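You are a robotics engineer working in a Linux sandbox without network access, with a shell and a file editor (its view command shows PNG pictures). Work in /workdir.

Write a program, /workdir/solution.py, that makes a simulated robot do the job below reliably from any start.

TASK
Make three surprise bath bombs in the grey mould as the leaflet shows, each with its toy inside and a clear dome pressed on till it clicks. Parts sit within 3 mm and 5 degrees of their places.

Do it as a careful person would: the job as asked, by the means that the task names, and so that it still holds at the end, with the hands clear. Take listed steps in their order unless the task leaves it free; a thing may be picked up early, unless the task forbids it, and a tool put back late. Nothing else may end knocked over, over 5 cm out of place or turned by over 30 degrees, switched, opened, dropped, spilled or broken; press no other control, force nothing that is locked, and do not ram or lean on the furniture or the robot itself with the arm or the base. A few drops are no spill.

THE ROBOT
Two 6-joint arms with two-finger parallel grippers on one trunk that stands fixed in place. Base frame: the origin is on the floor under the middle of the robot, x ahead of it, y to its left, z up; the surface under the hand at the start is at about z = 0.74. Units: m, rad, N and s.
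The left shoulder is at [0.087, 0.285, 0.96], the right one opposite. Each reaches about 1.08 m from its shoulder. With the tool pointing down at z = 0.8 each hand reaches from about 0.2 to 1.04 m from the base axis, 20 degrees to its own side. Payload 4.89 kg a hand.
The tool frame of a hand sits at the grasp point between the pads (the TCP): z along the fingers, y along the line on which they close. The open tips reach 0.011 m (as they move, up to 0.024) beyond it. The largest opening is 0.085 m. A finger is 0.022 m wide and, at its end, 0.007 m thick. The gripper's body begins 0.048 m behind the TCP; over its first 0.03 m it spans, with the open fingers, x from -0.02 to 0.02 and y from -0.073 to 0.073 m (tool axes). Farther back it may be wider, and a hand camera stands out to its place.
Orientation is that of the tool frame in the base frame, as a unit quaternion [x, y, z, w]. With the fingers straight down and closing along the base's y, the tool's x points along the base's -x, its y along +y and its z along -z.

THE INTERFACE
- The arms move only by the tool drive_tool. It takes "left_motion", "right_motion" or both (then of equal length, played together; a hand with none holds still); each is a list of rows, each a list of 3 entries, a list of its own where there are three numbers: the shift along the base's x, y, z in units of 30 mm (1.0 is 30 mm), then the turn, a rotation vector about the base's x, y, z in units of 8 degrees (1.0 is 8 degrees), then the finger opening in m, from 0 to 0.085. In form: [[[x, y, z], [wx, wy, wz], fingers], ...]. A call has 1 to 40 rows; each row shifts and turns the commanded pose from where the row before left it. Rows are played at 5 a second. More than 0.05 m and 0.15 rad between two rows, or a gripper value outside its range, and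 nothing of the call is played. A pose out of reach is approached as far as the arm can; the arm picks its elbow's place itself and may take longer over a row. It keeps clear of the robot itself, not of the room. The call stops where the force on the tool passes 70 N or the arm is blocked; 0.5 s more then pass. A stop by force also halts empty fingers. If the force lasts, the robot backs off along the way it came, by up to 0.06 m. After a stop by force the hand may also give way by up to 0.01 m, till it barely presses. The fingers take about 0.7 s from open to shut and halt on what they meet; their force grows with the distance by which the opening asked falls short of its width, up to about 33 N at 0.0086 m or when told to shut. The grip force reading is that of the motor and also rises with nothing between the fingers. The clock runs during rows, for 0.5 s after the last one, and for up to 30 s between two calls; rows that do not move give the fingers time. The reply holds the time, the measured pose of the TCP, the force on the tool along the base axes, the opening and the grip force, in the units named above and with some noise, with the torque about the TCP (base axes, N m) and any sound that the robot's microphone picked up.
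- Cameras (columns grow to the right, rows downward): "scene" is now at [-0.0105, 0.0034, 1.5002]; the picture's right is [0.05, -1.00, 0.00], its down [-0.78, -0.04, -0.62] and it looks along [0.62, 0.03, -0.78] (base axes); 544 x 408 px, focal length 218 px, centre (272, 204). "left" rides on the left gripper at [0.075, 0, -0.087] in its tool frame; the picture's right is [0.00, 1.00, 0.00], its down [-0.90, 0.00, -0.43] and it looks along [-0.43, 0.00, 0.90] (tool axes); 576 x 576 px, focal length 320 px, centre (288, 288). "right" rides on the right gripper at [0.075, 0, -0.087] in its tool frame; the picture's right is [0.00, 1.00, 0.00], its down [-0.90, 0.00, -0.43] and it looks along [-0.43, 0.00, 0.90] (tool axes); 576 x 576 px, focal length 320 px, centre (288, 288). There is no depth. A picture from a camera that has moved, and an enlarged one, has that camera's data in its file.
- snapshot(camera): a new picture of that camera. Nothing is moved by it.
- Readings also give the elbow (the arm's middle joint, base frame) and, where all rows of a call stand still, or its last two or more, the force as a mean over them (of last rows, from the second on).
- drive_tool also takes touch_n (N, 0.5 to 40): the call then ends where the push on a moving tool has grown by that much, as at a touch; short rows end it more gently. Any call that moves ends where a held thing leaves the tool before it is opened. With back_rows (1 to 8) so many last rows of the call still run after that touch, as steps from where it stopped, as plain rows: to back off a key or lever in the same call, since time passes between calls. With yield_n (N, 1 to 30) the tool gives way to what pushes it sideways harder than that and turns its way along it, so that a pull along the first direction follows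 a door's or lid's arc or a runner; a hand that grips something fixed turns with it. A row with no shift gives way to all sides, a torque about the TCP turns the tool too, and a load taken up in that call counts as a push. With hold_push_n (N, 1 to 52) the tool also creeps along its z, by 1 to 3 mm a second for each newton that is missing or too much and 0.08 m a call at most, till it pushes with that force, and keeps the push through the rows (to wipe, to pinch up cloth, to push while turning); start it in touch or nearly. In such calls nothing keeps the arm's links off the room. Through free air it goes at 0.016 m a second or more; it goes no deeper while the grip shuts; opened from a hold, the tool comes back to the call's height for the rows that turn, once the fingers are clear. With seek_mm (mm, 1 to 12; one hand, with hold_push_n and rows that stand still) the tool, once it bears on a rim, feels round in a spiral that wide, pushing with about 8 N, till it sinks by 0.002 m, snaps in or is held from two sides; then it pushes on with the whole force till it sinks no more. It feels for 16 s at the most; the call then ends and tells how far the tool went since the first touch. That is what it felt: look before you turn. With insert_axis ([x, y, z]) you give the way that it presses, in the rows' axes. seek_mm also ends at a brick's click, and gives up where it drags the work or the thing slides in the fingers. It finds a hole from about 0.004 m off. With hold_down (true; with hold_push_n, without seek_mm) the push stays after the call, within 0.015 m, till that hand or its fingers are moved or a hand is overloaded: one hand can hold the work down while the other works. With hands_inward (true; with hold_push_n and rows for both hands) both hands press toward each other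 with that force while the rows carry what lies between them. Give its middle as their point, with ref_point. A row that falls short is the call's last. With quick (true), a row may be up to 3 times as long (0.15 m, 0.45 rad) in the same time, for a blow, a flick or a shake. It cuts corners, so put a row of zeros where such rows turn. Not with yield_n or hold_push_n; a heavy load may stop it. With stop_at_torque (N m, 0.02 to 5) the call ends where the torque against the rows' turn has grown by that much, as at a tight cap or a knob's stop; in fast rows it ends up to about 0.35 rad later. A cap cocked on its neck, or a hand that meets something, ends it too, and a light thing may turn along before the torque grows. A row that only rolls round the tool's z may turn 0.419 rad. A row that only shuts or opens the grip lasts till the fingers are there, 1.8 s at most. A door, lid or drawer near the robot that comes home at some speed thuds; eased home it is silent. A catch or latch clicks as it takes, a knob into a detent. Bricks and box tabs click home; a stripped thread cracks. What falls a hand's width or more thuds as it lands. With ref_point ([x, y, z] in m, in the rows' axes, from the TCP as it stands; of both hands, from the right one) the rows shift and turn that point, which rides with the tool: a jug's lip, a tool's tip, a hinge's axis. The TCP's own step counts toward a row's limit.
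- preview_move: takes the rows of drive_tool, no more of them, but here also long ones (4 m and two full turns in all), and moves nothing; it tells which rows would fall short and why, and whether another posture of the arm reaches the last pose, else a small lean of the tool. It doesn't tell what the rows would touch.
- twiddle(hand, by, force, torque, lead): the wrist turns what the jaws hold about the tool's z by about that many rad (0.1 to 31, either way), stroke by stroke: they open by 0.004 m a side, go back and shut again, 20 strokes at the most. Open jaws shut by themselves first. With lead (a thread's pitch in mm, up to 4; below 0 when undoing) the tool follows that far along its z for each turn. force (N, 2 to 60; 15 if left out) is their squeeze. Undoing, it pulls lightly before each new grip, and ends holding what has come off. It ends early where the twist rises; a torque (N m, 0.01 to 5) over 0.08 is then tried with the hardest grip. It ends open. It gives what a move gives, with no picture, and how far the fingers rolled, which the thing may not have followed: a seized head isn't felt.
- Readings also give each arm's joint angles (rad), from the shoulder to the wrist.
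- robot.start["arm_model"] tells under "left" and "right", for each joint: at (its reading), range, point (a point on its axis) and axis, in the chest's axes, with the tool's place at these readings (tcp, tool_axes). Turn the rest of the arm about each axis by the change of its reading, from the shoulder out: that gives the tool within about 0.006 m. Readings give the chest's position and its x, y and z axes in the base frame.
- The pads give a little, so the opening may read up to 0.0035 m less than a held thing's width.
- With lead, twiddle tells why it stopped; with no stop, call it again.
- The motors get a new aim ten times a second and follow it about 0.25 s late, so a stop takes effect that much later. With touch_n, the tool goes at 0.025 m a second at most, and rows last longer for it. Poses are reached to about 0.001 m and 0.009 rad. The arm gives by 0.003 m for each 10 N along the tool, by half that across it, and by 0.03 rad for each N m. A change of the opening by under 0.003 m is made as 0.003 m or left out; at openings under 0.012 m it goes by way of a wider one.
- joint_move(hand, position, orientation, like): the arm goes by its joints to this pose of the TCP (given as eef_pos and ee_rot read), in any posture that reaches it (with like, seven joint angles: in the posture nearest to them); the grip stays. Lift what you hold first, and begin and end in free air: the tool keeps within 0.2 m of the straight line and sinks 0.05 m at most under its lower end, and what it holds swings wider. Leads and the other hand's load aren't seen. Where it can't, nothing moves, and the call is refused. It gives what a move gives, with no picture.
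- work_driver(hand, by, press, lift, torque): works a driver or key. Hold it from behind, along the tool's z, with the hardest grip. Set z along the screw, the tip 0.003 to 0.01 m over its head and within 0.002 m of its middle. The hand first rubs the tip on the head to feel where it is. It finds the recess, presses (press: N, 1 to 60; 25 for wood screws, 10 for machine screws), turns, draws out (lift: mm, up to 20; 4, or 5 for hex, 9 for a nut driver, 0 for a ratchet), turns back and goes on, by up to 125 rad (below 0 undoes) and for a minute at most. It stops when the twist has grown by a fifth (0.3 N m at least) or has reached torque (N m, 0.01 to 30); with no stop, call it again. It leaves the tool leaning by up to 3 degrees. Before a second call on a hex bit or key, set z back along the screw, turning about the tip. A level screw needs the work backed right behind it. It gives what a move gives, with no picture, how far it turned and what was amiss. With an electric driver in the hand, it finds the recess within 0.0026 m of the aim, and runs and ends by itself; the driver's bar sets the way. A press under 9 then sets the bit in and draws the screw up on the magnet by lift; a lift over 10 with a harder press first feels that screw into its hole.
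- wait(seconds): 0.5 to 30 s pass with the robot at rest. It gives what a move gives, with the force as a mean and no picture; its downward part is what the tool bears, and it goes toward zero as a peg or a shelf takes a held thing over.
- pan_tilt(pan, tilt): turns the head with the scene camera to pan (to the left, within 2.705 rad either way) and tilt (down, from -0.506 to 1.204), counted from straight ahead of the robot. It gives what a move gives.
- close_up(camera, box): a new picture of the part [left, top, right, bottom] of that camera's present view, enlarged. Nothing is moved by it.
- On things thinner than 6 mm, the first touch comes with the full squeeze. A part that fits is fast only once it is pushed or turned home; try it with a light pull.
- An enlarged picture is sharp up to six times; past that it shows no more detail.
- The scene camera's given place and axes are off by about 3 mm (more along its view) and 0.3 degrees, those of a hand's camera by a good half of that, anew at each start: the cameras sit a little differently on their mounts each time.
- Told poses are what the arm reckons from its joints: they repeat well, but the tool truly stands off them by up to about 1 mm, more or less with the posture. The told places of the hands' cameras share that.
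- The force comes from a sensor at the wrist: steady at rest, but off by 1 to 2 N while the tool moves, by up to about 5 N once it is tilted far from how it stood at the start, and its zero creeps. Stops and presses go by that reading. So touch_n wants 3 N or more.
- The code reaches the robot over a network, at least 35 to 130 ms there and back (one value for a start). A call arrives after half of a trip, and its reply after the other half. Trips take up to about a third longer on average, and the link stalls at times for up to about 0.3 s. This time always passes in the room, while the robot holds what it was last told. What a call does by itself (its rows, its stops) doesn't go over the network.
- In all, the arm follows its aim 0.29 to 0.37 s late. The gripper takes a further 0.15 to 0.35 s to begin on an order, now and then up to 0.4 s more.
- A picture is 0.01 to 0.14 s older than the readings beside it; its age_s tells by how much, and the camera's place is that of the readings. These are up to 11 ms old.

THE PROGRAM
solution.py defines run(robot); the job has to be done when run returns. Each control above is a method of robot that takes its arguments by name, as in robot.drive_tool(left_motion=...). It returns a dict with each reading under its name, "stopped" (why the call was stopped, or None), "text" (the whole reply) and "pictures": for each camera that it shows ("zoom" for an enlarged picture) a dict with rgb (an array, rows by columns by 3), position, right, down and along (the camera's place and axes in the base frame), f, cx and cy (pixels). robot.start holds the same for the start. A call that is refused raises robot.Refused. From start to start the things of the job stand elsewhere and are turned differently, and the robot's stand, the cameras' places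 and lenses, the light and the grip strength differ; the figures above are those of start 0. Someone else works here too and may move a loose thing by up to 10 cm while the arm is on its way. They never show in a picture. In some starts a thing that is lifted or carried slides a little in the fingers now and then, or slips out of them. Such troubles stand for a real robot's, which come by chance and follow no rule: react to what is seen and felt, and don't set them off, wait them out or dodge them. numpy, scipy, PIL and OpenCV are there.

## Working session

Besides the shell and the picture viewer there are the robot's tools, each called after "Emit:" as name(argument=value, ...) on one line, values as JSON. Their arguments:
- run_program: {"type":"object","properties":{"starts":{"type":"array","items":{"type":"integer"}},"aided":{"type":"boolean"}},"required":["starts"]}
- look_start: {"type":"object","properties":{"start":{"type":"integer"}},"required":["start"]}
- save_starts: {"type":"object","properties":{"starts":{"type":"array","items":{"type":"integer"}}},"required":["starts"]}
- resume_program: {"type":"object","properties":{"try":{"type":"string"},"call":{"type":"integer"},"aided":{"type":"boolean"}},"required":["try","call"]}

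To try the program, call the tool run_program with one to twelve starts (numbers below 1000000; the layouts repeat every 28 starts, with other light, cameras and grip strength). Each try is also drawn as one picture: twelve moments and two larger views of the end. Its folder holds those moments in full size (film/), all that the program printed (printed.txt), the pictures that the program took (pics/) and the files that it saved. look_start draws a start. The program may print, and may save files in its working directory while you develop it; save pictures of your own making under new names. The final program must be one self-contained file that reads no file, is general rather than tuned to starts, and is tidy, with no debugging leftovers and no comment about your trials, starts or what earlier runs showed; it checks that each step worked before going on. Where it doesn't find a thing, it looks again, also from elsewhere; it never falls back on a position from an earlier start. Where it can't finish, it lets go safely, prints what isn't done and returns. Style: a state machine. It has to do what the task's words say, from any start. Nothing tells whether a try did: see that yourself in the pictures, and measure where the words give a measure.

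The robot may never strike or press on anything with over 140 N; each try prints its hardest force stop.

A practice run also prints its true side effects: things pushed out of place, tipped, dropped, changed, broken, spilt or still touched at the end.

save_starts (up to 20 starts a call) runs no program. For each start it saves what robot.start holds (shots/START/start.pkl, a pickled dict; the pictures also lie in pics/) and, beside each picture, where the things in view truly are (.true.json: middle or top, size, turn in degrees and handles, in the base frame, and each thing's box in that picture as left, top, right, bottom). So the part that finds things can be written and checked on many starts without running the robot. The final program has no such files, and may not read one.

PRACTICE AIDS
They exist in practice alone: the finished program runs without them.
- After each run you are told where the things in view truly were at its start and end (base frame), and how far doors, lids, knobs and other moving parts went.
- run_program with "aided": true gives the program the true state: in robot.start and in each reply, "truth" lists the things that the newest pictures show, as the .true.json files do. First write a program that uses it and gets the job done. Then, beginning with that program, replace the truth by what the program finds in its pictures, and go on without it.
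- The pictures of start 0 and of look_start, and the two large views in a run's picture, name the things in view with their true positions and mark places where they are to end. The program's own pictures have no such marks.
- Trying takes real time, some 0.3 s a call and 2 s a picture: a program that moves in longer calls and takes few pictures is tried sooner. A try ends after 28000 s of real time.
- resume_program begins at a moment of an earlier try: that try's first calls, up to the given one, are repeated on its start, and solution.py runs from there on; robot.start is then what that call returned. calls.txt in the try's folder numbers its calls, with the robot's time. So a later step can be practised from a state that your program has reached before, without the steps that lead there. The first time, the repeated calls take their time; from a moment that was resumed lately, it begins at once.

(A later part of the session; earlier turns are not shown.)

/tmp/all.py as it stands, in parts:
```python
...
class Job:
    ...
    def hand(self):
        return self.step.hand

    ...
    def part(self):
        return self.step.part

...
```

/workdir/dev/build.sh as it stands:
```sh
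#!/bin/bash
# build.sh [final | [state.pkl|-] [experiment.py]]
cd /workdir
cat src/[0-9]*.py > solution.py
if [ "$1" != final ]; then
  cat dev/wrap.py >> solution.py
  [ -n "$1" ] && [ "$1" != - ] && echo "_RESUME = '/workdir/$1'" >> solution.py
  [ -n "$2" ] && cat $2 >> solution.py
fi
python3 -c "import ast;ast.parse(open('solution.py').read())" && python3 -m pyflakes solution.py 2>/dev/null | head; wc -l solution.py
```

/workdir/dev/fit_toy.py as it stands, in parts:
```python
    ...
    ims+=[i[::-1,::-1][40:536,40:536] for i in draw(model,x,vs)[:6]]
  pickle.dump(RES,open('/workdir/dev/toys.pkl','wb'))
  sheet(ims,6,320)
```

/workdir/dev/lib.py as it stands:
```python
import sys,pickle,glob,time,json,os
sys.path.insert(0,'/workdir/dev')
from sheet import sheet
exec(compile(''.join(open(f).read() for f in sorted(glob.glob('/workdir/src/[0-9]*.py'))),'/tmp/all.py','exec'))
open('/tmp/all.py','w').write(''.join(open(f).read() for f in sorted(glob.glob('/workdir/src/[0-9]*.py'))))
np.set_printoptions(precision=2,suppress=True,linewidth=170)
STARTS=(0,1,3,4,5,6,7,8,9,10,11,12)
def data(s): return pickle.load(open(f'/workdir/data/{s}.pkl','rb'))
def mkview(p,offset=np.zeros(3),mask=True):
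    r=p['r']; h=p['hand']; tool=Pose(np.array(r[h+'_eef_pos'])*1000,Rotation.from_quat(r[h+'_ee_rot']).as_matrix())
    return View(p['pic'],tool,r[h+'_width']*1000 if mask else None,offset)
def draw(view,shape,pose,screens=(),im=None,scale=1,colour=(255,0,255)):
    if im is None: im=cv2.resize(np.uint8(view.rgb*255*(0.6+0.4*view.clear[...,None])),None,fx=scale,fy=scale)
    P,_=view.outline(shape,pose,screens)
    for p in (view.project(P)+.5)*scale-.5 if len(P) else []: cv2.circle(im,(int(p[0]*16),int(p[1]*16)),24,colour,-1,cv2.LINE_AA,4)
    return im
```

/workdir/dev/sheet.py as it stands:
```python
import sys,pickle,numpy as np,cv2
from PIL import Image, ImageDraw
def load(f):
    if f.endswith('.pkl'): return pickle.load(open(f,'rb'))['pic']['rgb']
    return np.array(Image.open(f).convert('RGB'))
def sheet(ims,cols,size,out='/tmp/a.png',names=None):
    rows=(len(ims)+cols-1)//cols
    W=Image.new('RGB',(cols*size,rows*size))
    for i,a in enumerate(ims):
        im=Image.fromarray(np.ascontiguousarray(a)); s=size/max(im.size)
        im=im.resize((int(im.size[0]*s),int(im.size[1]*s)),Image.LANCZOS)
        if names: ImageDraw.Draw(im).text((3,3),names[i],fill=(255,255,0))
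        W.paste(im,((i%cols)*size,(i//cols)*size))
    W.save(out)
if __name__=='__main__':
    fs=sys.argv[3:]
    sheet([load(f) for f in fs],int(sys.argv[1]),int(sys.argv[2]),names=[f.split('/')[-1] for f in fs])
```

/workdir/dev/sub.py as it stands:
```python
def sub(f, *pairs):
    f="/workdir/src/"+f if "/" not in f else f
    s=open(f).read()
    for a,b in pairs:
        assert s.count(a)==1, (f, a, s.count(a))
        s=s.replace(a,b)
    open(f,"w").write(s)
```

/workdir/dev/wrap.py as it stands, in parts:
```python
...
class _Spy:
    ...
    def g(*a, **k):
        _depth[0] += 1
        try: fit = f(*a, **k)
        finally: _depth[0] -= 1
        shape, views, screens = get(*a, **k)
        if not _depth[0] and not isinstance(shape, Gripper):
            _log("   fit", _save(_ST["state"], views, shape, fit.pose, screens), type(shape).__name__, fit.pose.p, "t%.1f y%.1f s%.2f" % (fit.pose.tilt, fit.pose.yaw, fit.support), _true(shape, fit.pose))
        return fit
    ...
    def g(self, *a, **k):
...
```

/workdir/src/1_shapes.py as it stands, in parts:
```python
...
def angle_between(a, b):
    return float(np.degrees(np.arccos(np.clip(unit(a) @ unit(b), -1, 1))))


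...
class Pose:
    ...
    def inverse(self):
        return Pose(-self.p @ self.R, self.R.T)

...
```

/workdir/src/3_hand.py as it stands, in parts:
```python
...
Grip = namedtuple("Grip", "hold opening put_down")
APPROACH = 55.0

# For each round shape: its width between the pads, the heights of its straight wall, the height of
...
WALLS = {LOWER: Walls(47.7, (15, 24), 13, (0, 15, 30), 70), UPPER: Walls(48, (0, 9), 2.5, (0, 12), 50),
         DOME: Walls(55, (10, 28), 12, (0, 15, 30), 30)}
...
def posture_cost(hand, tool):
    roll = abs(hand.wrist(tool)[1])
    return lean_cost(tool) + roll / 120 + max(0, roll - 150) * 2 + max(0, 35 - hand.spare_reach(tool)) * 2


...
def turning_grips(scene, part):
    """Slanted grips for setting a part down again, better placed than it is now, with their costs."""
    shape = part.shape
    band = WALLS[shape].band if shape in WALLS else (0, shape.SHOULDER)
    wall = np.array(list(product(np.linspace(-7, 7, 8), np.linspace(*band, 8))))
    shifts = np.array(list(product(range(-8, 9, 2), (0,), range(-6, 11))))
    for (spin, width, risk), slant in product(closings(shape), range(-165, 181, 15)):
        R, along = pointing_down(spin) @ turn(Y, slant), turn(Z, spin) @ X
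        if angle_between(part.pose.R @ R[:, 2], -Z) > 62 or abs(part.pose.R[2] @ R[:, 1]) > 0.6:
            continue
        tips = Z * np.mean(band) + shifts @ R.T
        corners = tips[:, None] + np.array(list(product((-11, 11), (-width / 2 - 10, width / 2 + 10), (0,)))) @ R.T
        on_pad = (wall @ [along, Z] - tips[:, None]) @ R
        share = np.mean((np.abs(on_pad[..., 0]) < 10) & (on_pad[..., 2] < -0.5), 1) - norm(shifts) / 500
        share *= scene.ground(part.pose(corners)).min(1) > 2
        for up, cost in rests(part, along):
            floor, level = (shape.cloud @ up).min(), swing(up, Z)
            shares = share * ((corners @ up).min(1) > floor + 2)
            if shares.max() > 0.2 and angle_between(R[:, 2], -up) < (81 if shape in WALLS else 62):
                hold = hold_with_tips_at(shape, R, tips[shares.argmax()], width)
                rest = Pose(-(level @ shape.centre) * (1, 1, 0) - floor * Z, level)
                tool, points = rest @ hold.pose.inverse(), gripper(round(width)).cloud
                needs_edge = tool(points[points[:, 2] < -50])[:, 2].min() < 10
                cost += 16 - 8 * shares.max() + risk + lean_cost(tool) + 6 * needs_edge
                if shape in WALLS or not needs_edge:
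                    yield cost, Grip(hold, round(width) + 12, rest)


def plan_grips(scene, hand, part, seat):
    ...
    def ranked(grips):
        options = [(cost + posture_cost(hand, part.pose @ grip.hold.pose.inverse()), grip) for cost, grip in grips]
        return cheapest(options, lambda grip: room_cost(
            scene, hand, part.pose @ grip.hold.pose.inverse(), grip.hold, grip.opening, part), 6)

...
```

```bash
cd /workdir; cat src/2_vision.py; cat dev/wrap.py; cat dev/one.py; cat dev/plan.py; ls dev
```

```text
# ---------------------------------------------------------------- pictures

# Hue, its tolerance, least and greatest saturation.
COLOURS = {
    "pink": (342, 12, 0.28, 0.68), "blue": (212, 20, 0.28, 0.85), "green": (122, 25, 0.22, 0.62),
    "yellow": (52, 8, 0.38, 0.78), "purple": (272, 25, 0.17, 0.45), "white": (0, 360, -1, 0.17),
    "duck": (50, 14, 0.72, 2), "fish": (24, 11, 0.60, 2), "frog": (120, 28, 0.40, 2),
    "wood": (38, 14, 0.17, 0.52)}
LOOK_ALIKES = {"frog": ["green"], "green": ["frog"], "duck": ["yellow"], "yellow": ["duck"], "white": [None],
               None: ["pink", "blue", "green", "white", "yellow", "purple"]}
TONE = np.float32([[0.6, 0.6, 0.6], [1.4, -1.4, 0], [0.8, 0.8, -1.6]])

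Fit = namedtuple("Fit", "pose support")


def sample(image, pixels):
    flat = np.float32(pixels).reshape(-1, pixels.shape[-2], 2)
    values = cv2.remap(image, flat, None, cv2.INTER_LINEAR, borderMode=cv2.BORDER_REPLICATE)
    return values.reshape(pixels.shape[:-1] + image.shape[2:])


def likeness(rgb, colour):
    """From 0 to 1: how well each pixel matches a named colour."""
    hsv = cv2.cvtColor(rgb.reshape(1, -1, 3), cv2.COLOR_RGB2HSV).reshape(rgb.shape)
    hue, tolerance, least, greatest = COLOURS[colour]
    margins = [(tolerance - np.abs(wrap(hsv[..., 0] - hue))) / 5, (hsv[..., 1] - least) / 0.08,
               (greatest - hsv[..., 1]) / 0.08, (hsv[..., 2] - (0.3 if colour == "white" else 0.09)) / 0.05]
    return np.clip(0.5 + np.min(margins, 0), 0, 1)


class View:
    """One picture of a hand camera, with that hand's fingers masked out."""

    def __init__(self, picture, tool, opening, offset=np.zeros(3)):
        u, _, vt = np.linalg.svd(np.array([picture[k] for k in ("right", "down", "along")], float))
        self.axes, self.tool = u @ vt, tool
        self.eye = np.array(picture["position"]) * 1000 + tool.R @ offset
        self.f, self.middle = picture["f"], np.array([picture["cx"], picture["cy"]]) - 0.5
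        self.rgb = cv2.GaussianBlur(np.float32(picture["rgb"]) / 255, (0, 0), 0.6)
        self.size = np.array(self.rgb.shape[1::-1])
        self.clear = np.zeros(self.rgb.shape[:2], np.float32)
        self.clear[3:-3, 3:-3] = 1
        for corners in Gripper(opening).in_view if opening is not None else ():
            hull = cv2.convexHull(np.int32(self.project(tool(corners))))
            cv2.fillConvexPoly(self.clear, hull, 0)
            cv2.polylines(self.clear, [hull], True, 0, int(2 + self.f / 60))

    def project(self, points):
        q = (points - self.eye) @ self.axes.T
        return q[..., :2] / np.maximum(q[..., 2:], 1) * self.f + self.middle

    def shows(self, points):
        return sample(self.clear, self.project(points)) > 0.99

    def colours(self, points):
        return sample(self.rgb, self.project(points))

    @cached_property
    def tone(self):
        return cv2.GaussianBlur(np.sqrt(self.rgb) @ TONE.T, (0, 0), 0.8)

    @cached_property
    def least_edge(self):
        """The least change across an edge that stands out from the grain."""
        return max(0.012, 2.2 * float(np.median(norm(self.tone[3::4, ::4] - self.tone[:-3:4, ::4]))))

    def outline(self, shape, pose, screens=()):
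        """The shape's visible edge points and their normals, in the base frame."""
        points, tangents = shape.outline(pose.local(self.eye))
        points = pose(points)
        seen = self.shows(points)
        for thing in screens:
            seen &= ~shaded(thing.shape, thing.pose.local(points), thing.pose.local(self.eye))
        return points[seen], unit(np.cross(tangents @ pose.R.T, points - self.eye))[seen]

    def edges(self, points, normals, reach):
        """For each point, the way along its normal to the best edge, and how sure that edge is."""
        pixels = self.project(points)
        per_mm = self.project(points + normals) - pixels
        pixel = 1 / np.median(norm(per_mm))
        reach = max(reach, 2 * pixel)
        step = max(pixel / 2, reach / 30)
        gap, count = int(np.ceil(max(1.2 * pixel, 0.2) / step)), int(reach / step) + 1
        t = np.arange(-count - gap, count + gap + 1) * step
        line = pixels[:, None] + t[:, None] * per_mm[:, None]
        aside = (per_mm[:, ::-1] * (1, -1) * max(pixel, 0.2))[:, None]
        tones = sum(sample(self.tone, line + k * aside) for k in (-2, -1, 0, 1, 2)) / 5
        change, t = norm(tones[:, 2 * gap:] - tones[:, :-2 * gap]), t[gap + 1:-gap - 1]
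        before, at, after = change[:, :-2], change[:, 1:-1], change[:, 2:]
        worth = ((at >= before) & (at > after)) * at / (at + 5 * self.least_edge) * np.exp(-(t / reach) ** 2)
        best = np.arange(len(points)), worth.argmax(1)
        before, at, after = before[best], at[best], after[best]
        offset = t[best[1]] + step * np.clip((before - after) / (2 * (before + after - 2 * at) - 1e-9), -1, 1)
        return offset, np.clip(at / self.least_edge - 0.7, 0, 1) * (worth[best] > 0)

    def slide(self, points, normals, reach):
        """The shift across the line of sight that lays these edge points best on the picture's."""
        middle = points.mean(0)
        step = max(0.5, reach / 20, 0.8 * norm(middle - self.eye) / self.f)
        ticks = np.arange(-reach, reach + step / 2, step)
        shifts = np.array(list(product(ticks, ticks))) @ np.array(across(middle - self.eye))
        moves = (self.project(middle + shifts) - self.project(middle))[:, None]
        inner, outer = (sample(self.tone, self.project(points + s * step * normals) + moves) for s in (-1, 1))
        change = norm(inner - outer)
        return shifts[(change / (change + 4 * self.least_edge)).mean(1).argmax()]


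def triangulate(views, points, guess):
    """The point nearest to the lines from each view's eye through its point."""
    A, b = np.eye(3) * 1e-3, guess * 1e-3
    for view, point in zip(views, points):
        way = unit(point - view.eye)
        flat = np.eye(3) - np.outer(way, way)
        A, b = A + flat, b + flat @ point
    return np.linalg.solve(A, b)


def slide_onto(shape, pose, views, reach, screens=()):
    """Shifts a pose till the shape's outline lies on the edges in each view."""
    centre, used, points = pose(shape.centre), [], []
    for view in views:
        edge, normals = view.outline(shape, pose, screens)
        if len(edge) > 15:
            used.append(view)
            points.append(centre + view.slide(edge[::2], normals[::2], reach))
    return pose.moved(triangulate(used, points, centre) - centre)


def refine(shape, pose, views, slack, reaches=(2.5, 1.5, 1.0, 0.6, 0.6), screens=(), frame=np.eye(3),
           anchor=None):
    """Fits a shape to the edges in the views.

    slack holds how far it may lie from the anchor pose along and about the frame's axes. The
    fit's support is the share of the outline that lies on an edge.
    """
    anchor, count = anchor or pose, 6 + 3 * len(views)
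    spread = np.r_[slack, np.full(count - 6, 0.4 if len(views) > 1 else 1e-3)]
    drift, support = np.zeros((len(views), 3)), 0.0
    for reach in reaches:
        centre, rows, offsets, sureness = pose(shape.centre), [], [], []
        for i, view in enumerate(views):
            points, normals = view.outline(shape, pose.moved(drift[i]), screens)
            if len(points) < 15:
                continue
            offset, sure = view.edges(points, normals, reach)
            row = np.zeros((len(points), count))
            row[:, :3], row[:, 6 + 3 * i:9 + 3 * i] = normals @ frame, normals
            row[:, 3:6] = np.radians(np.cross(points - centre, normals)) @ frame
            rows.append(row)
            offsets.append(offset)
            sureness.append(sure)
        if not rows:
            return Fit(pose, 0.0)
        rows, offsets, sureness = map(np.concatenate, (rows, offsets, sureness))
        off_anchor = np.r_[(centre - anchor(shape.centre)) @ frame, turn_vector(pose.R @ anchor.R.T) @ frame,
                           drift.ravel()]
        pixel = np.mean([norm(centre - view.eye) / view.f for view in views])
        change = np.zeros(count)
        for scale in np.maximum(reach * np.array([0.6, 0.35, 0.25]), 0.4 * pixel):
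            weight = sureness / (1 + ((offsets - rows @ change) / scale) ** 2) * 600 * len(views) / len(rows)
            change = np.linalg.solve(rows.T * weight @ rows + np.diag(spread ** -2.0),
                                     rows.T * weight @ offsets - off_anchor / spread ** 2)
        pose = pose.turned(turn(frame @ change[3:6], norm(change[3:6])), centre).moved(frame @ change[:3])
        drift += change[6:].reshape(-1, 3)
        support = float(np.mean(sureness * (np.abs(offsets - rows @ change) < max(reach / 2, 0.8 * pixel))))
    return Fit(pose, support)


def colour_share(thing, pose, views, screens=()):
    """How much of what lies just inside the thing's outline has its colour."""
    shares, centre = [], pose(thing.shape.centre)
    for view in views:
        points, _ = view.outline(thing.shape, pose, screens)
        points = centre + 0.75 * (points - centre)
        if len(points):
            shares += list(likeness(view.colours(points), thing.colour)[view.shows(points)])
    return float(np.mean(shares)) if shares else 0.0


def measure_round(thing, near, views, screens=()):
    """The pose of a shell or dome near a point; one that fits badly upright is tried tipped over."""
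    shape, upright = thing.shape, Pose(near - thing.shape.centre)
    best = Fit(upright, 0.0)
    tips = [(tip, bearing) for tip, step in ((0, 360), (25, 60), (180, 360), (90, 30), (140, 60))
            for bearing in range(0, 360, step)]
    for tip, bearing in tips:
        start = slide_onto(shape, upright.turned(turn(turn(Z, bearing) @ X, tip), near), views, 14, screens)
        for reaches in ((1.5, 1.5, 1, 0.6, 0.6), (4, 3, 2, 1.5, 1, 0.6, 0.6)):
            fit = refine(shape, start, views, (4, 4, 4, 15, 15, 15), reaches, screens)
            if fit.support > best.support + 0.01:
                best = fit
        if best.support > 0.8:
            break
    if thing.colour and colour_share(thing, best.pose, views, screens) < 0.3:
        return Fit(upright, 0.0)
    return best


def toy_patches(thing, view, near):
    """The toy's colour patch in a view at each roll: its middle, the axes and the patches."""
    middle = near
    for size in (1.7, 1.2, 1.2):
        way = unit(middle - view.eye)
        frame = np.transpose([*across(way), way])
        points = middle + size * PATCH @ frame.T
        weights = likeness(view.colours(points), thing.colour) * view.shows(points)
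        labels, count = ndimage.label(ndimage.binary_dilation(weights.reshape(41, 41) > 0.5))
        if not count:
            return None
        weights *= labels.ravel() == 1 + np.argmax(ndimage.sum(weights, labels.ravel(), np.arange(count) + 1))
        middle = weights @ points / weights.sum()
    frames = np.array([frame @ turn(Z, roll) for roll in range(0, 360, 10)])
    patches = likeness(view.colours(middle + PATCH @ frames.transpose(0, 2, 1)), thing.colour)
    return middle, frames, np.array([soften(patch) for patch in patches])


def measure_toy(thing, near, views, screens=()):
    """The pose of a toy that may lie any way up, from its colour patch and then its edges."""
    shape = thing.shape
    for _ in range(2):
        seen = [toy_patches(thing, view, near) for view in views]
        if any(s is None for s in seen):
            return Fit(Pose(near - shape.centre), 0.0)
        near = triangulate(views, [s[0] for s in seen], near)
    frames, middles, portraits = shape.portraits
    turns = (seen[0][1][None] @ frames.transpose(0, 2, 1)[:, None]).reshape(-1, 3, 3)
    mismatch, chosen = 0, []
    for _, axes, patches in seen:
        table = (portraits ** 2).sum(1)[:, None] + (patches ** 2).sum(1) - 2 * portraits @ patches.T
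        way = (axes[0][:, 2] @ turns @ frames[:, :, 2].T).argmax(1)
        roll = (np.einsum("nij,nj->ni", turns, frames[way, :, 0]) @ axes[:, :, 0].T).argmax(1)
        mismatch = mismatch + table[way, roll]
        chosen.append(way)
    fits, tried = [], []
    for i in np.argsort(mismatch)[:200]:
        if all(np.trace(turns[i].T @ R) < 2.7 for R in tried) and len(tried) < 4:
            tried.append(turns[i])
            origins = [s[0] - turns[i] @ middles[way[i]] for s, way in zip(seen, chosen)]
            start = Pose(triangulate(views, origins, np.mean(origins, 0)), turns[i])
            fits.append(refine(shape, start, views, (3, 3, 3, 15, 15, 15), (2, 1.5, 1, 1, 0.6, 0.6), screens))
    return max(fits, key=lambda fit: fit.support)


def camera_error(view, opening):
    """Where the camera truly sits, from how it sees its own pads: (offset, support)."""
    hand, fits = Gripper(opening), []
    for depth in (-5, 0, 5):
        start = slide_onto(hand, view.tool.moved(depth * unit(view.tool.p - view.eye)), [view], 6)
        fits.append(refine(hand, start, [view], (4, 4, 4, 0.01, 0.01, 0.01), (2, 1.5, 1, 0.7, 0.7), anchor=view.tool))
    pose, support = max(fits, key=lambda fit: fit.support)
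    return -view.tool.local(pose.p), support


class Chart:
    """Pictures resampled as a map of one level plane, a cell to the millimetre."""

    LOW, HIGH = np.array([330, -660]), np.array([880, 660])
    CELLS = np.stack(np.meshgrid(*map(np.arange, LOW, HIGH), indexing="ij"), -1).astype(np.float32)

    def __init__(self, views, z):
        points = np.insert(self.CELLS, 2, z, -1)
        self.rgb, nearest = np.zeros(points.shape, np.float32), np.full(points.shape[:2], np.inf)
        for view in views:
            pixels, distance = view.project(points), norm(points - view.eye)
            better = (sample(view.clear, pixels) > 0.99) & (distance < np.minimum(nearest, 1.8 * (view.eye[2] - z)))
            self.rgb[better], nearest[better] = sample(view.rgb, pixels)[better], distance[better]
        self.seen = np.float32(np.isfinite(nearest))

    @staticmethod
    def shifted(layer, by):
        """The layer as read at an offset from each cell."""
        return cv2.warpAffine(layer, np.float32([[1, 0, -by[1]], [0, 1, -by[0]]]), layer.shape[::-1])

    def mean_in_ring(self, layer, inner, outer):
        r = np.hypot(*np.ogrid[-outer:outer + 1, -outer:outer + 1])
        kernel = np.float32((r >= inner) & (r <= outer))
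        return cv2.filter2D(layer * self.seen, -1, kernel / kernel.sum(), borderType=cv2.BORDER_CONSTANT)

    def blobs(self, colour, inner, outer):
        """How well each cell is the middle of a spot of that colour and size."""
        layer = likeness(self.rgb, colour)
        around = self.mean_in_ring(layer + 0.6 * (1 - self.seen), outer, outer + 6)
        return self.mean_in_ring(layer, 0, inner) - 1.5 * around

    def rims(self, radius):
        """How well each cell is the middle of a thin, pale ring."""
        pale = np.log(self.rgb[..., 2] + 0.03) - 0.6 * np.log(self.rgb[..., 0] + 0.03)
        inside, total = cv2.erode(self.seen, np.ones((13, 13))), 0
        for bearing in range(0, 180, 15):
            out, along, _ = turn(Z, bearing).T
            line = sum(self.shifted(pale, k * along) for k in (-3, -1, 1, 3)) / 4
            ridge = line - np.maximum(self.shifted(line, 3.5 * out), self.shifted(line, -3.5 * out))
            ridge = np.clip((ridge - 0.01) / 0.05, 0, 1) * inside
            ridge = np.max([self.shifted(ridge, k * out) * (1 - 0.1 * abs(k)) for k in range(-3, 4)], 0)
            total = total + self.shifted(ridge, radius * out) + self.shifted(ridge, -radius * out)
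        return total / 24

    def peaks(self, score, least, spacing, count):
        """The best places of a score, as (score, (x, y))."""
        found, score = [], score.copy()
        while len(found) < count and score.max() > least:
            cell = np.unravel_index(score.argmax(), score.shape)
            found.append((float(score[cell]), self.LOW + np.array(cell, float)))
            cv2.circle(score, (int(cell[1]), int(cell[0])), spacing, -1, -1)
        return found

    def match(self, terms, yaws, allowed):
        """The best level pose for a pattern of (colour, points, weight), and its score."""
        layers = {colour: cv2.blur(likeness(self.rgb, colour) * self.seen, (7, 7))[::3, ::3].copy()
                  for colour, _, _ in terms}
        best = Fit(None, -np.inf)
        for yaw in yaws:
            score = sum(self.shifted(layers[colour], turn(Z, yaw) @ point / 3) * (weight / len(points))
                        for colour, points, weight in terms for point in points)
            score[~allowed[::3, ::3]] = -np.inf
            cell = np.unravel_index(score.argmax(), score.shape)
            if score[cell] > best.support:
                best = Fit(Pose((*(self.LOW + 3 * np.array(cell)), TABLE), turn(Z, yaw)), float(score[cell]))
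        return best


def find_board(chart, views, side):
    terms = [("wood", rectangle(*(BOARD.HALF - 6), 0, 6)[0], 1), ("wood", rectangle(*(BOARD.HALF + 6), 0, 6)[0], -1)]
    pose, score = chart.match(terms, range(-12, 13, 3), side * chart.CELLS[..., 1] > 60)
    return refine(BOARD, pose, views, (5, 5, 0.01, 0.01, 0.01, 4), (6, 4, 3)).pose if score > 0.4 else None


def find_mould(chart, allowed):
    terms = [("white", rectangle(*(MOULD.HALF - 6), 0, 4)[0], 0.4),
             ("white", rectangle(*(MOULD.HALF + 7), 0, 4)[0], -0.4)]
    terms += [(colour, [dot], 0.2) for (colour, _, _), dot in zip(RECIPE, MOULD.DOTS)]
    pose, score = chart.match(terms, range(0, 360, 4), allowed)
    return pose if score > 0.42 else None


def find_leaflet_foot(chart, beyond):
    """The x at which the pale leaflet begins behind the boards."""
    pale = np.median(chart.rgb[:, np.abs(chart.CELLS[0, :, 1]) < 170, 1], 1)
    rise = ndimage.uniform_filter1d(pale, 5)[6:] - ndimage.uniform_filter1d(pale, 5)[:-6]
    x = chart.CELLS[3:-3, 0, 0]
    return float(x[np.argmax(np.where((x > beyond + 5) & (x < beyond + 45), rise, -1))])


# What the leaflet shows for each cup: lower shell (as the dot), toy, upper shell.
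RECIPE = [("pink", "duck", "white"), ("blue", "fish", "yellow"), ("green", "frog", "purple")]
TOYS = {"duck": DUCK, "fish": FISH, "frog": FROG}
TOY_HEADING = -30


# ======== practice logging (never part of the final file)
import pickle, time, sys, os
np.set_printoptions(precision=1, suppress=True, linewidth=200)
_LOG = open("log.txt", "w"); _ST = dict(t=0, truth=[], n=0, state="", job=None, last=None, calls=0)
def _log(*a): print("%4.0f #%d" % (_ST["t"], _ST["calls"]), *a, file=_LOG, flush=True)
_print = print
def print(*a, **k):
    if "file" not in k:
        _log("PRINT", *a)
        if str(a[0]).startswith("   "): return
        a = ("%.0f" % _ST["t"],) + a
    _print(*a, **k)
class _Spy:
    def __init__(s, r): s.r = r; s.start = r.start; s.Refused = r.Refused
    def __getattr__(s, n):
        def call(**k):
            out = getattr(s.r, n)(**k); _ST["t"] = out.get("time_s", _ST["t"]); _ST["calls"] += 1
            if out.get("truth") is not None: _ST["truth"] = out["truth"]
            if n == "drive_tool":
                h = "left" if "left_motion" in k else "right"; _ST["last"] = out
                snd = [l for l in out["text"].splitlines() if l.startswith("heard")]
                if out["stopped"] or snd or "touch_n" in k and _ST["state"] != "grasp":
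                    _log("   drive", np.array(out[h + "_eef_pos"]) * 1000, "F", out[h + "_contact_force"], "w %.1f" % (out[h + "_width"] * 1000), (out["stopped"] or "")[:110], snd or "")
            return out
        return call
def _true(shape, pose):
    key = {LOWER: "lower", UPPER: "upper", DOME: "mould dome", DUCK: "duck", FISH: "fish", FROG: "frog", MOULD: "cup mould"}.get(shape)
    T = [t for t in _ST["truth"] if key and key in t["name"]]
    if not T: return ""
    c = pose(Z * 10.5 if isinstance(shape, Toy) else Z * 8.75 if shape is MOULD else shape.centre); t = min(T, key=lambda t: norm(np.array(t["centre"]) * 1000 - c))
    return "err %s true t%s y%s" % (c - np.array(t["centre"]) * 1000, t.get("tilt"), t.get("yaw"))
def _save(tag, views, shape, pose, screens=()):
    ims = []
    for v in views:
        im = np.uint8(v.rgb * 255 * (0.6 + 0.4 * v.clear[..., None]))
        for p in v.project(v.outline(shape, pose, screens)[0]): cv2.circle(im, (int(p[0] * 16), int(p[1] * 16)), 18, (255, 0, 255), -1, cv2.LINE_AA, 4)
        ims.append(im)
    _ST["n"] += 1; cv2.imwrite("f%03d_%s.jpg" % (_ST["n"], tag), np.hstack(ims)[..., ::-1]); return "f%03d" % _ST["n"]
_depth = [0]
def _wrapfit(f, get):
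    def g(*a, **k):
        _depth[0] += 1
        try: fit = f(*a, **k)
        finally: _depth[0] -= 1
        shape, views, screens = get(*a, **k)
        if not _depth[0] and not isinstance(shape, Gripper):
            _log("   fit", _save(_ST["state"], views, shape, fit.pose, screens), type(shape).__name__, fit.pose.p, "t%.1f y%.1f s%.2f" % (fit.pose.tilt, fit.pose.yaw, fit.support), _true(shape, fit.pose))
        return fit
    return g
refine = _wrapfit(refine, lambda shape, pose, views, slack, reaches=0, screens=(), **k: (shape, views, screens))
measure_round = _wrapfit(measure_round, lambda thing, near, views, screens=(), **k: (thing.shape, views, screens))
measure_toy = _wrapfit(measure_toy, lambda thing, near, views, screens=(), **k: (thing.shape, views, screens))
def _state(name):
    f = getattr(Job, name)
    def g(self, *a, **k):
        _ST["state"] = name
        if name == "next_step": _dump(self)
        if name not in ("next_step",): _log(name.upper(), self.part.name if self.step else "", ("w %.1f" % self.hand.width) if self.step else "")
        if name == "grasp":
            t = self.part.pose @ self.grip.hold.pose.inverse()
            _log("   tool", t.p, "lean %.0f roll %.0f open %d width %.0f room %.1f" % (angle_between(t.axis, -Z), self.hand.wrist(t)[1], self.grip.opening, self.grip.hold.width, room_cost(self.scene, self.hand, t, self.grip.hold, self.grip.opening, self.part)), "turning" if self.grip.put_down else "")
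        if name == "set_in": _log("   goal", a[0].p, "lean %.1f" % angle_between(a[0].axis, -Z), "held", self.hand.held.pose.p, "planned", self.grip.hold.pose.p)
        out = f(self, *a, **k)
        if name == "calibrate": _log("   offsets", self.left.camera_offset, self.right.camera_offset, "back", self.scene.back, [(p.name[:8], p.pose and p.pose.p.round()) for p in self.scene.parts])
        return out
    setattr(Job, name, g)
for _n in ("survey calibrate next_step locate approach grasp put_down aim set_in check adjust press recover finish search search_mould").split():
    if hasattr(Job, _n): _state(_n)
_RESUME = None; _EXP = None
_NAMED = "LOWER UPPER DOME DUCK FISH FROG MOULD BOARD".split()
class _P(pickle.Pickler):
    def persistent_id(s, o):
        if isinstance(o, _Spy): return "robot"
        if isinstance(o, type) and globals().get(o.__name__) is o and o.__module__ == Job.__module__: return o.__name__
        for n in _NAMED:
            if o is globals()[n]: return n
def _dump(job):
    for h in (job.left, job.right): h.lens.rgb = h.lens.clear = None
    with open("state_%d.pkl" % _ST["calls"], "wb") as f: _P(f).dump((job, _ST["calls"], _ST["t"]))
def _load(path, spy):
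    class U(pickle.Unpickler):
        def persistent_load(s, n): return spy if n == "robot" else globals()[n]
    job, _ST["calls"], _ST["t"] = U(open(path, "rb")).load()
    for h in (job.left, job.right): h.base[2] = 960
    return job
def run(robot):
    t0 = time.time(); spy = _Spy(robot)
    if _RESUME:
        job = _load(_RESUME, spy); job.survey = job.next_step
    else: job = Job(spy)
    (_EXP or Job.run)(job); _print("real %.0f s" % (time.time() - t0))

_next = Job.next_step
def _one(self):
    if _ST.setdefault("seated", len(self.scene.seated)) < len(self.scene.seated): return None
    return _next(self)
Job.next_step = _one
_load0 = _load
def _load(path, spy):
    import glob
    here = np.array(spy.start["right_eef_pos"] + spy.start["left_eef_pos"]) * 1000
    def dist(p):
        j = _load0(p, spy); return norm(np.r_[j.right.pose.p, j.left.pose.p] - here) + abs(_ST["t"] - spy.start["time_s"])
    return _load0(min(path.split("+"), key=dist), spy)
# offline: load a state, set a part's pose from the log and list the grips
from lib import *
import lib
class U(pickle.Unpickler):
    def persistent_load(s, n): return None if n == "robot" else getattr(lib,n)
def load(path):
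    job=U(open('/workdir/'+path,'rb')).load()[0]
    for h in (job.left,job.right): h.base[2]=960
    return job
def show(job,step):
    job.step=step; t0=time.time(); part=step.part
    G=plan_grips(job.scene,step.hand,part,job.seat())
    for c,g in G[:3]:
        t=part.pose@g.hold.pose.inverse()
        print('  cost %.1f'%c,t.p.round(),'axis',t.axis,'roll %.0f spare %.0f'%(step.hand.wrist(t)[1],step.hand.spare_reach(t)),'w',g.hold.width,g.opening,'room %.1f'%room_cost(job.scene,step.hand,t,g.hold,g.opening,part),'down tilt %.0f'%g.put_down.tilt if g.put_down else '')
    print('  %.1f s'%(time.time()-t0)); return G
def down(job,g):
    s=job.step; t0=time.time(); s.hand.pose=s.part.pose@g.hold.pose.inverse()
    for c,t in plan_put_down(job.scene,s.hand,s.part,g.hold,g.opening,g.put_down)[:3]: print('     down %.1f'%c,t.p.round(),t.axis,'roll %.0f'%s.hand.wrist(t)[1],'room %.1f'%room_cost(job.scene,s.hand,t,g.hold,g.opening,s.part))
    print('     %.1f s'%(time.time()-t0), 'back',job.scene.back)
if __name__=='__main__':
    job=load('runs/024_start6/state_225.pkl'); G=show(job,job.steps[5]); down(job,G[0][1])
    job=load('runs/028_start37/state_290.pkl'); G=show(job,job.steps[7]); down(job,G[0][1])
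    job=load('runs/028_start40/state_345.pkl'); G=show(job,job.steps[8]); down(job,G[0][1])
    for k,z,t in ((8,771.5,180),(9,775,90),(9,798.5,180)):
        s=job.steps[k]; s.part.pose=Pose((660,s.hand.side*250-100,z),turn(X,t)); G=show(job,s); down(job,G[0][1])
base.py
build.sh
e1.py
e2.py
e3.py
e4.py
e5.py
fit_leaf.py
fit_mould.py
fit_pad.py
fit_rev.py
fit_rev2.py
fit_toy.py
geo.py
lib.py
one.py
plan.py
sheet.py
stack.py
stats.py
sub.py
t_chart.py
t_dome.py
t_mould.py
t_pad.py
t_round.py
t_toy.py
t_x.py
toys.pkl
wrap.py
```

```bash
cd /workdir; ls runs/028_start37/state_* runs/028_start40/state_*; grep -n "PRINT [a-z]" runs/028_start37/log.txt runs/028_start40/log.txt | head -40; cat dev/sub.py; cat dev/lib.py
```

```text
runs/028_start37/state_107.pkl
runs/028_start37/state_135.pkl
runs/028_start37/state_161.pkl
runs/028_start37/state_200.pkl
runs/028_start37/state_219.pkl
runs/028_start37/state_23.pkl
runs/028_start37/state_259.pkl
runs/028_start37/state_285.pkl
runs/028_start37/state_290.pkl
runs/028_start37/state_295.pkl
runs/028_start37/state_300.pkl
runs/028_start37/state_305.pkl
runs/028_start37/state_310.pkl
runs/028_start37/state_315.pkl
runs/028_start37/state_320.pkl
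runs/028_start37/state_345.pkl
runs/028_start37/state_371.pkl
runs/028_start37/state_376.pkl
runs/028_start37/state_402.pkl
runs/028_start37/state_407.pkl
runs/028_start37/state_48.pkl
runs/028_start37/state_73.pkl
runs/028_start37/state_86.pkl
runs/028_start40/state_118.pkl
runs/028_start40/state_144.pkl
runs/028_start40/state_159.pkl
runs/028_start40/state_181.pkl
runs/028_start40/state_201.pkl
runs/028_start40/state_227.pkl
runs/028_start40/state_23.pkl
runs/028_start40/state_252.pkl
runs/028_start40/state_278.pkl
runs/028_start40/state_303.pkl
runs/028_start40/state_317.pkl
runs/028_start40/state_334.pkl
runs/028_start40/state_345.pkl
runs/028_start40/state_353.pkl
runs/028_start40/state_361.pkl
runs/028_start40/state_369.pkl
runs/028_start40/state_377.pkl
runs/028_start40/state_404.pkl
runs/028_start40/state_409.pkl
runs/028_start40/state_435.pkl
runs/028_start40/state_440.pkl
runs/028_start40/state_48.pkl
runs/028_start40/state_73.pkl
runs/028_start40/state_98.pkl
runs/028_start37/log.txt:52: 162 #85 PRINT green lower shell: the grip missed
runs/028_start37/log.txt:65: 206 #107 PRINT green lower shell: it slipped out
runs/028_start37/log.txt:188: 545 #290 PRINT yellow upper shell: no room for the hand
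runs/028_start37/log.txt:193: 552 #295 PRINT yellow upper shell: no room for the hand
runs/028_start37/log.txt:198: 558 #300 PRINT yellow upper shell: no room for the hand
runs/028_start37/log.txt:203: 565 #305 PRINT yellow upper shell: no room for the hand
runs/028_start37/log.txt:208: 571 #310 PRINT yellow upper shell: no room for the hand
runs/028_start37/log.txt:213: 577 #315 PRINT yellow upper shell: no room for the hand
runs/028_start37/log.txt:218: 584 #320 PRINT yellow upper shell: no room for the hand
runs/028_start40/log.txt:100: 312 #159 PRINT fish: it slipped out
runs/028_start40/log.txt:206: 614 #316 PRINT purple upper shell: it slipped out
runs/028_start40/log.txt:217: 647 #334 PRINT purple upper shell: it slipped out
runs/028_start40/log.txt:223: 660 #345 PRINT purple upper shell: out of reach
runs/028_start40/log.txt:228: 671 #353 PRINT purple upper shell: out of reach
runs/028_start40/log.txt:233: 683 #361 PRINT purple upper shell: out of reach
runs/028_start40/log.txt:238: 695 #369 PRINT purple upper shell: out of reach
runs/028_start40/log.txt:243: 707 #377 PRINT purple upper shell: out of reach
def sub(f, *pairs):
    f="/workdir/src/"+f if "/" not in f else f
    s=open(f).read()
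    for a,b in pairs:
        assert s.count(a)==1, (f, a, s.count(a))
        s=s.replace(a,b)
    open(f,"w").write(s)
import sys,pickle,glob,time,json,os
sys.path.insert(0,'/workdir/dev')
from sheet import sheet
exec(compile(''.join(open(f).read() for f in sorted(glob.glob('/workdir/src/[0-9]*.py'))),'/tmp/all.py','exec'))
open('/tmp/all.py','w').write(''.join(open(f).read() for f in sorted(glob.glob('/workdir/src/[0-9]*.py'))))
np.set_printoptions(precision=2,suppress=True,linewidth=170)
STARTS=(0,1,3,4,5,6,7,8,9,10,11,12)
def data(s): return pickle.load(open(f'/workdir/data/{s}.pkl','rb'))
def mkview(p,offset=np.zeros(3),mask=True):
    r=p['r']; h=p['hand']; tool=Pose(np.array(r[h+'_eef_pos'])*1000,Rotation.from_quat(r[h+'_ee_rot']).as_matrix())
    return View(p['pic'],tool,r[h+'_width']*1000 if mask else None,offset)
def draw(view,shape,pose,screens=(),im=None,scale=1,colour=(255,0,255)):
    if im is None: im=cv2.resize(np.uint8(view.rgb*255*(0.6+0.4*view.clear[...,None])),None,fx=scale,fy=scale)
    P,_=view.outline(shape,pose,screens)
    for p in (view.project(P)+.5)*scale-.5 if len(P) else []: cv2.circle(im,(int(p[0]*16),int(p[1]*16)),24,colour,-1,cv2.LINE_AA,4)
    return im
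```

```bash
cd /workdir; python3 - <<'E'
import sys; sys.path.insert(0,'dev')
from sub import sub
sub('3_hand.py',('''        options = [(cost + posture_cost(hand, part.pose @ grip.hold.pose.inverse()), grip) for cost, grip in grips]
''','''        tools = [part.pose @ grip.hold.pose.inverse() for _, grip in grips]
        options = [(cost + posture_cost(hand, tool) + 3 * max(0, angle_between(tool.axis, -Z) - MOST_LEAN), grip)
                   for (cost, grip), tool in zip(grips, tools)]
'''),('APPROACH = 55.0\n','APPROACH, MOST_LEAN = 55.0, 62.0\n'),
('-Z) > 62 or abs','-Z) > MOST_LEAN or abs'),('(81 if shape in WALLS else 62)','(81 if shape in WALLS else MOST_LEAN)'))
sub('dev/plan.py'.replace('dev/','/workdir/dev/'),("s=job.step; t0=time.time(); s.hand.pose","s=job.step; t0=time.time()\n    if not g.put_down: return\n    s.hand.pose"))
E
cd dev; python3 plan.py
```

```text
  cost 63.4 [ 724. -290.  776.] axis [ 0.63  0.34 -0.7 ] roll 3 spare 395 w 18.8 31 room 4.3 down tilt 92
  cost 64.2 [ 728. -290.  777.] axis [ 0.41  0.36 -0.84] roll 9 spare 358 w 18.8 31 room 9.2 down tilt 92
  cost 110.6 [ 733. -289.  777.] axis [ 0.17  0.34 -0.92] roll 14 spare 298 w 18.8 31 room 58.4 down tilt 92
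  0.3 s
     down 3.4 [ 658. -434.  773.] [-0.08 -0.71 -0.7 ] roll -129 room 0.0
     down 3.5 [ 558. -284.  780.] [-0.08 -0.71 -0.7 ] roll -150 room 0.0
     down 3.6 [ 658. -464.  773.] [-0.08 -0.71 -0.7 ] roll -125 room 0.0
     1.0 s back 739.0
  cost 16.9 [717. 192. 774.] axis [ 0.47 -0.04 -0.88] roll 6 spare 337 w 48 60 room 0.6 down tilt 25
  cost 19.3 [717. 192. 774.] axis [ 0.47 -0.04 -0.88] roll 6 spare 337 w 48 60 room 0.6 down tilt 50
  cost 20.0 [717. 189. 772.] axis [ 0.45  0.14 -0.88] roll 21 spare 317 w 48 60 room 5.3 down tilt 25
  2.4 s
     down 1.2 [668. 210. 784.] [ 0.34  0.   -0.94] roll 8 room 0.0
     down 1.2 [668. 180. 784.] [ 0.34  0.   -0.94] roll 10 room 0.0
     down 1.3 [668. 240. 784.] [ 0.34  0.   -0.94] roll 5 room 0.0
     0.5 s back 733.0
  cost 27.3 [707.  33. 778.] axis [ 0.05  0.39 -0.92] roll -59 spare 132 w 48 60 room 0.0 down tilt 50
  cost 27.8 [704.  34. 777.] axis [ 0.27  0.37 -0.89] roll -70 spare 182 w 48 60 room 0.0 down tilt 50
  cost 27.9 [707.  33. 778.] axis [ 0.05  0.39 -0.92] roll 121 spare 132 w 48 60 room 0.0 down tilt 50
  1.0 s
     down 8.8 [611.  90. 773.] [ 0.94 -0.   -0.34] roll 11 room 0.0
     down 8.8 [593.   9. 765.] [ 0.81 -0.47 -0.34] roll -2 room 0.0
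     down 8.9 [593. -21. 765.] [ 0.81 -0.47 -0.34] roll -1 room 0.0
     0.8 s back 788.0
  cost 32.1 [660. 139. 773.] axis [-0.    0.87 -0.5 ] roll -42 spare 133 w 48 60 room 0.0 down tilt 50
  cost 32.2 [663. 160. 773.] axis [-0.22 -0.84 -0.5 ] roll 51 spare 258 w 48 60 room 0.0 down tilt 50
  cost 32.2 [657. 140. 773.] axis [ 0.22  0.84 -0.5 ] roll -60 spare 196 w 48 60 room 0.0 down tilt 50
  1.1 s
     down 8.3 [611. 150. 773.] [ 0.94 -0.   -0.34] roll 8 room 0.0
     down 8.3 [611. 120. 773.] [ 0.94 -0.   -0.34] roll 9 room 0.0
     down 8.4 [611. 180. 773.] [ 0.94 -0.   -0.34] roll 6 room 0.0
     0.7 s back 788.0
  cost 16.3 [ 660. -385.  785.] axis [-0.    0.87 -0.5 ] roll -43 spare 286 w 55 69 room 0.2 
  cost 16.4 [ 663. -385.  785.] axis [-0.13  0.87 -0.48] roll -51 spare 245 w 55 69 room 0.0 
  cost 17.1 [ 657. -385.  785.] axis [ 0.13  0.87 -0.48] roll -33 spare 326 w 55 69 room 0.8 
  0.6 s
  cost 30.3 [ 656. -348.  788.] axis [ 0.43 -0.25 -0.87] roll -26 spare 419 w 55 67 room 0.2 down tilt 90
  cost 31.0 [ 655. -349.  788.] axis [ 0.48 -0.13 -0.87] roll -10 spare 436 w 55 67 room 1.0 down tilt 90
  cost 33.0 [ 654. -346.  787.] axis [ 0.61 -0.35 -0.71] roll -25 spare 437 w 55 67 room 3.7 down tilt 90
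  1.9 s
     down 3.7 [ 616. -433.  782.] [-0.43  0.75 -0.5 ] roll -18 room 0.0
     down 3.9 [ 616. -463.  782.] [-0.43  0.75 -0.5 ] roll -16 room 0.0
     down 4.0 [ 636. -433.  782.] [-0.43  0.75 -0.5 ] roll -18 room 0.3
     0.9 s back 788.0
```

```bash
cd /workdir; dev/build.sh runs/028_start40/state_345.pkl dev/one.py
```

```text
1664 solution.py
```

Emit:
resume_program(try="028_start40", call=345, aided=true)

```text
start 40: the program ran to its end; ended at 757 s after 45 calls; force stops 0; side effects: none; picture: runs/029_start40/film.png
truly, at the start (base frame, m): three cup mould middle [0.704, -0.102, 0.749], turned -84.0 degrees; lower shell middle [0.634, 0.081, 0.761], turned -156.0 degrees; upper shell middle [0.715, 0.185, 0.759], turned -90.0 degrees; lower shell middle [0.577, 0.283, 0.761], turned -162.0 degrees; tiny toy fish middle [0.546, -0.512, 0.748], turned 95.0 degrees; upper shell middle [0.734, 0.123, 0.759], turned -3.0 degrees; lower shell middle [0.603, 0.187, 0.761], turned -84.0 degrees; tiny toy frog middle [0.696, -0.34, 0.758], turned 109.0 degrees; upper shell middle [0.715, 0.27, 0.759], turned -90.0 degrees; mould dome middle [0.585, -0.249, 0.769], turned 140.0 degrees; mould dome middle [0.601, -0.384, 0.773], turned 99.0 degrees; mould dome middle [0.648, -0.503, 0.773], turned 98.0 degrees; shell board middle [0.67, 0.185, 0.744], turned -90.0 degrees; kitchen scale tare button middle [0.817, 0.29, 0.759], slid to -0.0 (shut 0.0, open 0.002); kitchen scale middle [0.903, 0.345, 0.749], turned -90.0 degrees; toy and dome board middle [0.67, -0.405, 0.744], turned -90.0 degrees
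truly, at the end (base frame, m): three cup mould middle [0.704, -0.102, 0.749], turned -84.0 degrees; lower shell middle [0.701, -0.022, 0.761], turned -164.0 degrees; upper shell middle [0.701, -0.023, 0.783], turned -84.0 degrees; lower shell middle [0.71, -0.101, 0.761], turned 173.0 degrees; upper shell middle [0.71, -0.102, 0.783], turned -10.0 degrees; lower shell middle [0.718, -0.181, 0.761], turned -110.0 degrees; upper shell middle [0.718, -0.182, 0.783], turned 51.0 degrees; mould dome middle [0.585, -0.249, 0.769], turned 140.0 degrees; mould dome middle [0.615, -0.33, 0.773], turned 88.0 degrees; mould dome middle [0.648, -0.503, 0.773], turned 98.0 degrees; leaflet middle [0.882, -0.11, 0.873], turned -90.0 degrees; toy and dome board middle [0.67, -0.405, 0.744], turned -90.0 degrees; strip and cover board middle [0.72, -0.372, 0.558], turned -90.0 degrees; measuring jug middle [0.865, -0.525, 0.812], turned -90.0 degrees; shell board middle [0.67, 0.185, 0.744], turned -90.0 degrees
truly, parts that move: kitchen scale tare button slides from 0 (shut) to 2 (open) mm: -0 at the start, -0 to -0 on the way, -0 at the end
real 56 s
```

```bash
cd /workdir; cat runs/029_start40/log.txt; ls runs/029_start40 runs/029_start40/film
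```

```text
 660 #345 LOCATE purple upper shell w 85.0
 671 #349    fit f001 Round [707.2  40.9 770.1] t143.0 y13.7 s0.83 err [ 0.  -0.2  1.5] true t143 y171.0
 671 #349 APPROACH purple upper shell w 85.0
 682 #353    fit f002 Round [708.3  39.9 770.1] t143.0 y13.7 s0.81 err [ 1.1 -1.3  1.5] true t143 y171.0
 682 #353 GRASP purple upper shell w 85.0
 682 #353    tool [707.8  32.4 777.7] lean 24 roll -59 open 60 width 48 room 0.0 turning
 694 #358 PUT_DOWN purple upper shell w 46.8
 704 #361    drive [611.6  90.  778.8] F [-1.5, -3.7, 3.1] w 46.4  
 707 #362    drive [611.3  90.1 773.6] F [-1.1, -4.1, 3.8] w 46.4 stopped in row 11 (left hand): the force on the tool changed by as much as was asked; the commanded pose now l 
 710 #364 LOCATE purple upper shell w 60.1
 721 #369    fit f003 Round [616.   89.2 749. ] t0.6 y-0.9 s1.00 err [ 0.1 -0.8  2. ] true t0 y-75.0
 721 #369 APPROACH purple upper shell w 84.6
 725 #373    fit f004 Round [616.6  89.3 747.5] t0.0 y-0.9 s1.00 err [ 0.6 -0.7  0.5] true t0 y-75.0
 725 #373 GRASP purple upper shell w 84.6
 725 #373    tool [616.6  89.3 771.3] lean 0 roll 3 open 62 width 48 room 0.0 
 736 #378 AIM purple upper shell w 48.0
 742 #380    fit f005 Mould [ 702.9 -103.   740. ] t0.0 y-83.9 s0.78 err [-1.1 -1.  -0.2] true t0 y-84.0
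 742 #381    fit f006 Round [ 707.5 -154.2  814.5] t1.0 y126.0 s0.99 err [-1.3 -2.1  1.5] true t1 y51.0
 742 #381    fit f007 Round [ 707.5 -153.3  813.3] t1.5 y126.1 s0.77 err [-1.4 -1.6  0.3] true t1 y51.0
 742 #381    fit f008 Round [ 716.3 -182.8  747.5] t0.0 y-113.9 s0.82 err [-1.7 -1.8  0.3] true t0 y-110.0
 742 #381    fit f009 Toy [ 717.1 -182.5  759.5] t0.0 y-113.9 s0.81 err [-0.9 -1.5  0. ] true t0 y-113.0
 742 #381 SET_IN purple upper shell w 48.0
 742 #381    goal [ 717.  -180.9  795.5] lean 1.7 held [ 0.8  1.3 24. ] planned [ 0.   0.  23.7]
 746 #383    drive [ 717.  -180.9  803.2] F [-0.3, 0.3, 0.6] w 48.0  
 750 #384    drive [ 717.2 -181.3  795.8] F [-0.5, 0.2, 1.2] w 48.0 stopped in row 15 (left hand): the force on the tool changed by as much as was asked; the commanded pose now l 
 754 #386 CHECK purple upper shell w 60.1
 757 #389    fit f010 Mould [ 702.9 -103.1  740. ] t0.0 y-84.0 s0.86 err [-1.1 -1.1 -0.2] true t0 y-84.0
 757 #390    fit f011 Round [ 716.5 -183.2  772. ] t2.4 y-114.6 s0.98 err [-1.3 -1.6  1. ] true t0 y51.0
 757 #390 PRINT    off [-0.5 -1.6  0.5] 0.0 2.4 0.98
runs/029_start40:
calls.txt
f001_locate.jpg
f002_approach.jpg
f003_locate.jpg
f004_approach.jpg
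f005_aim.jpg
f006_aim.jpg
f007_aim.jpg
f008_aim.jpg
f009_aim.jpg
f010_check.jpg
f011_check.jpg
film
film.png
log.txt
pics
printed.txt
solution.py
state_345.pkl
state_364.pkl

runs/029_start40/film:
00_0s.png
01_34s.png
02_72s.png
03_94s.png
04_125s.png
05_182s.png
06_231s.png
07_330s.png
08_416s.png
09_517s.png
10_717s.png
11_757s.png
```

View /workdir/runs/029_start40/film.png

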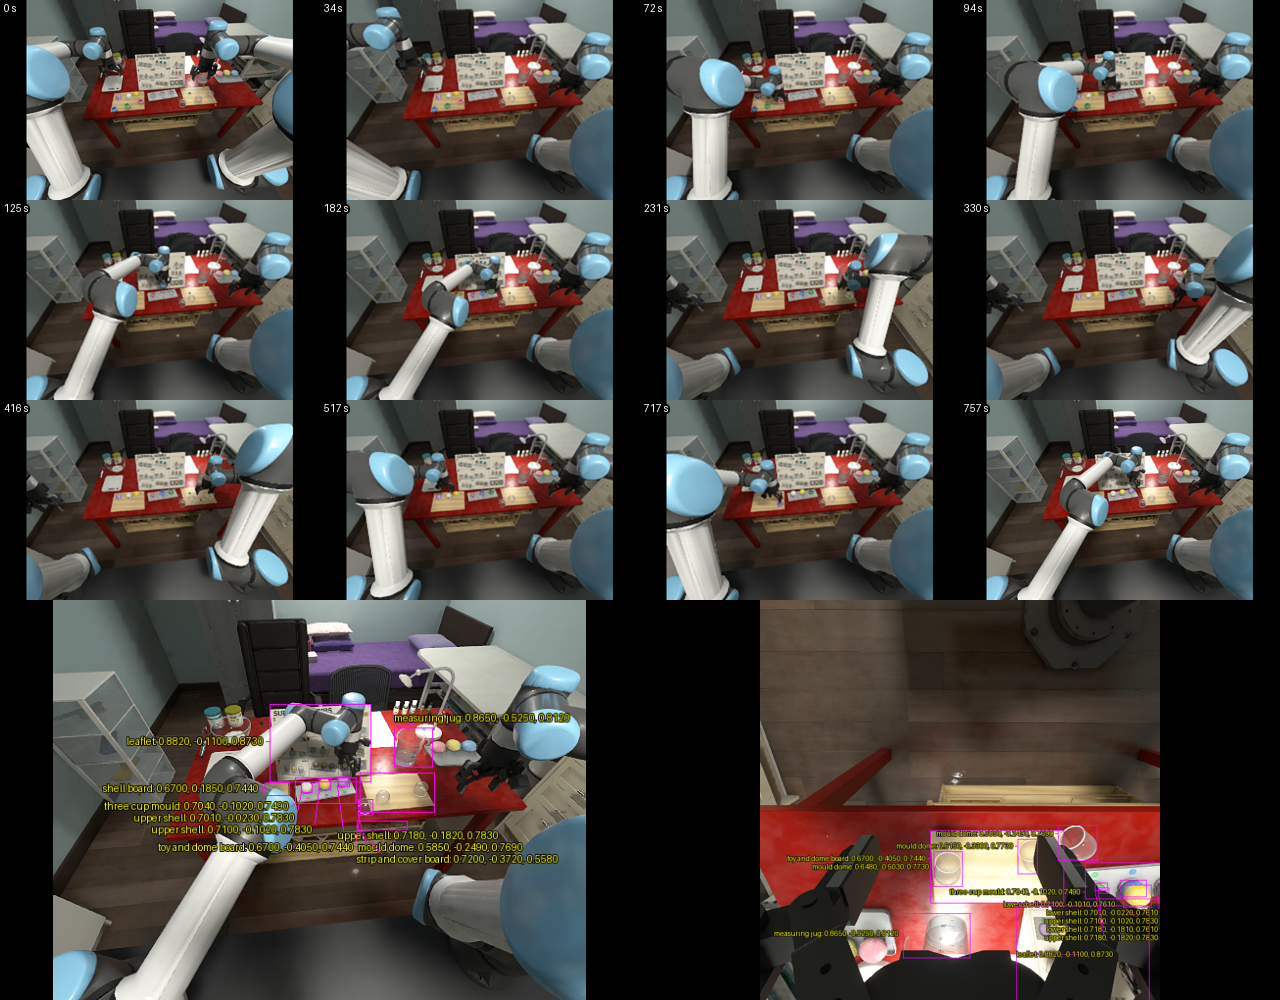

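```bash
cd /workdir; dev/build.sh runs/028_start37/state_285.pkl dev/one.py
```

```text
1664 solution.py
```

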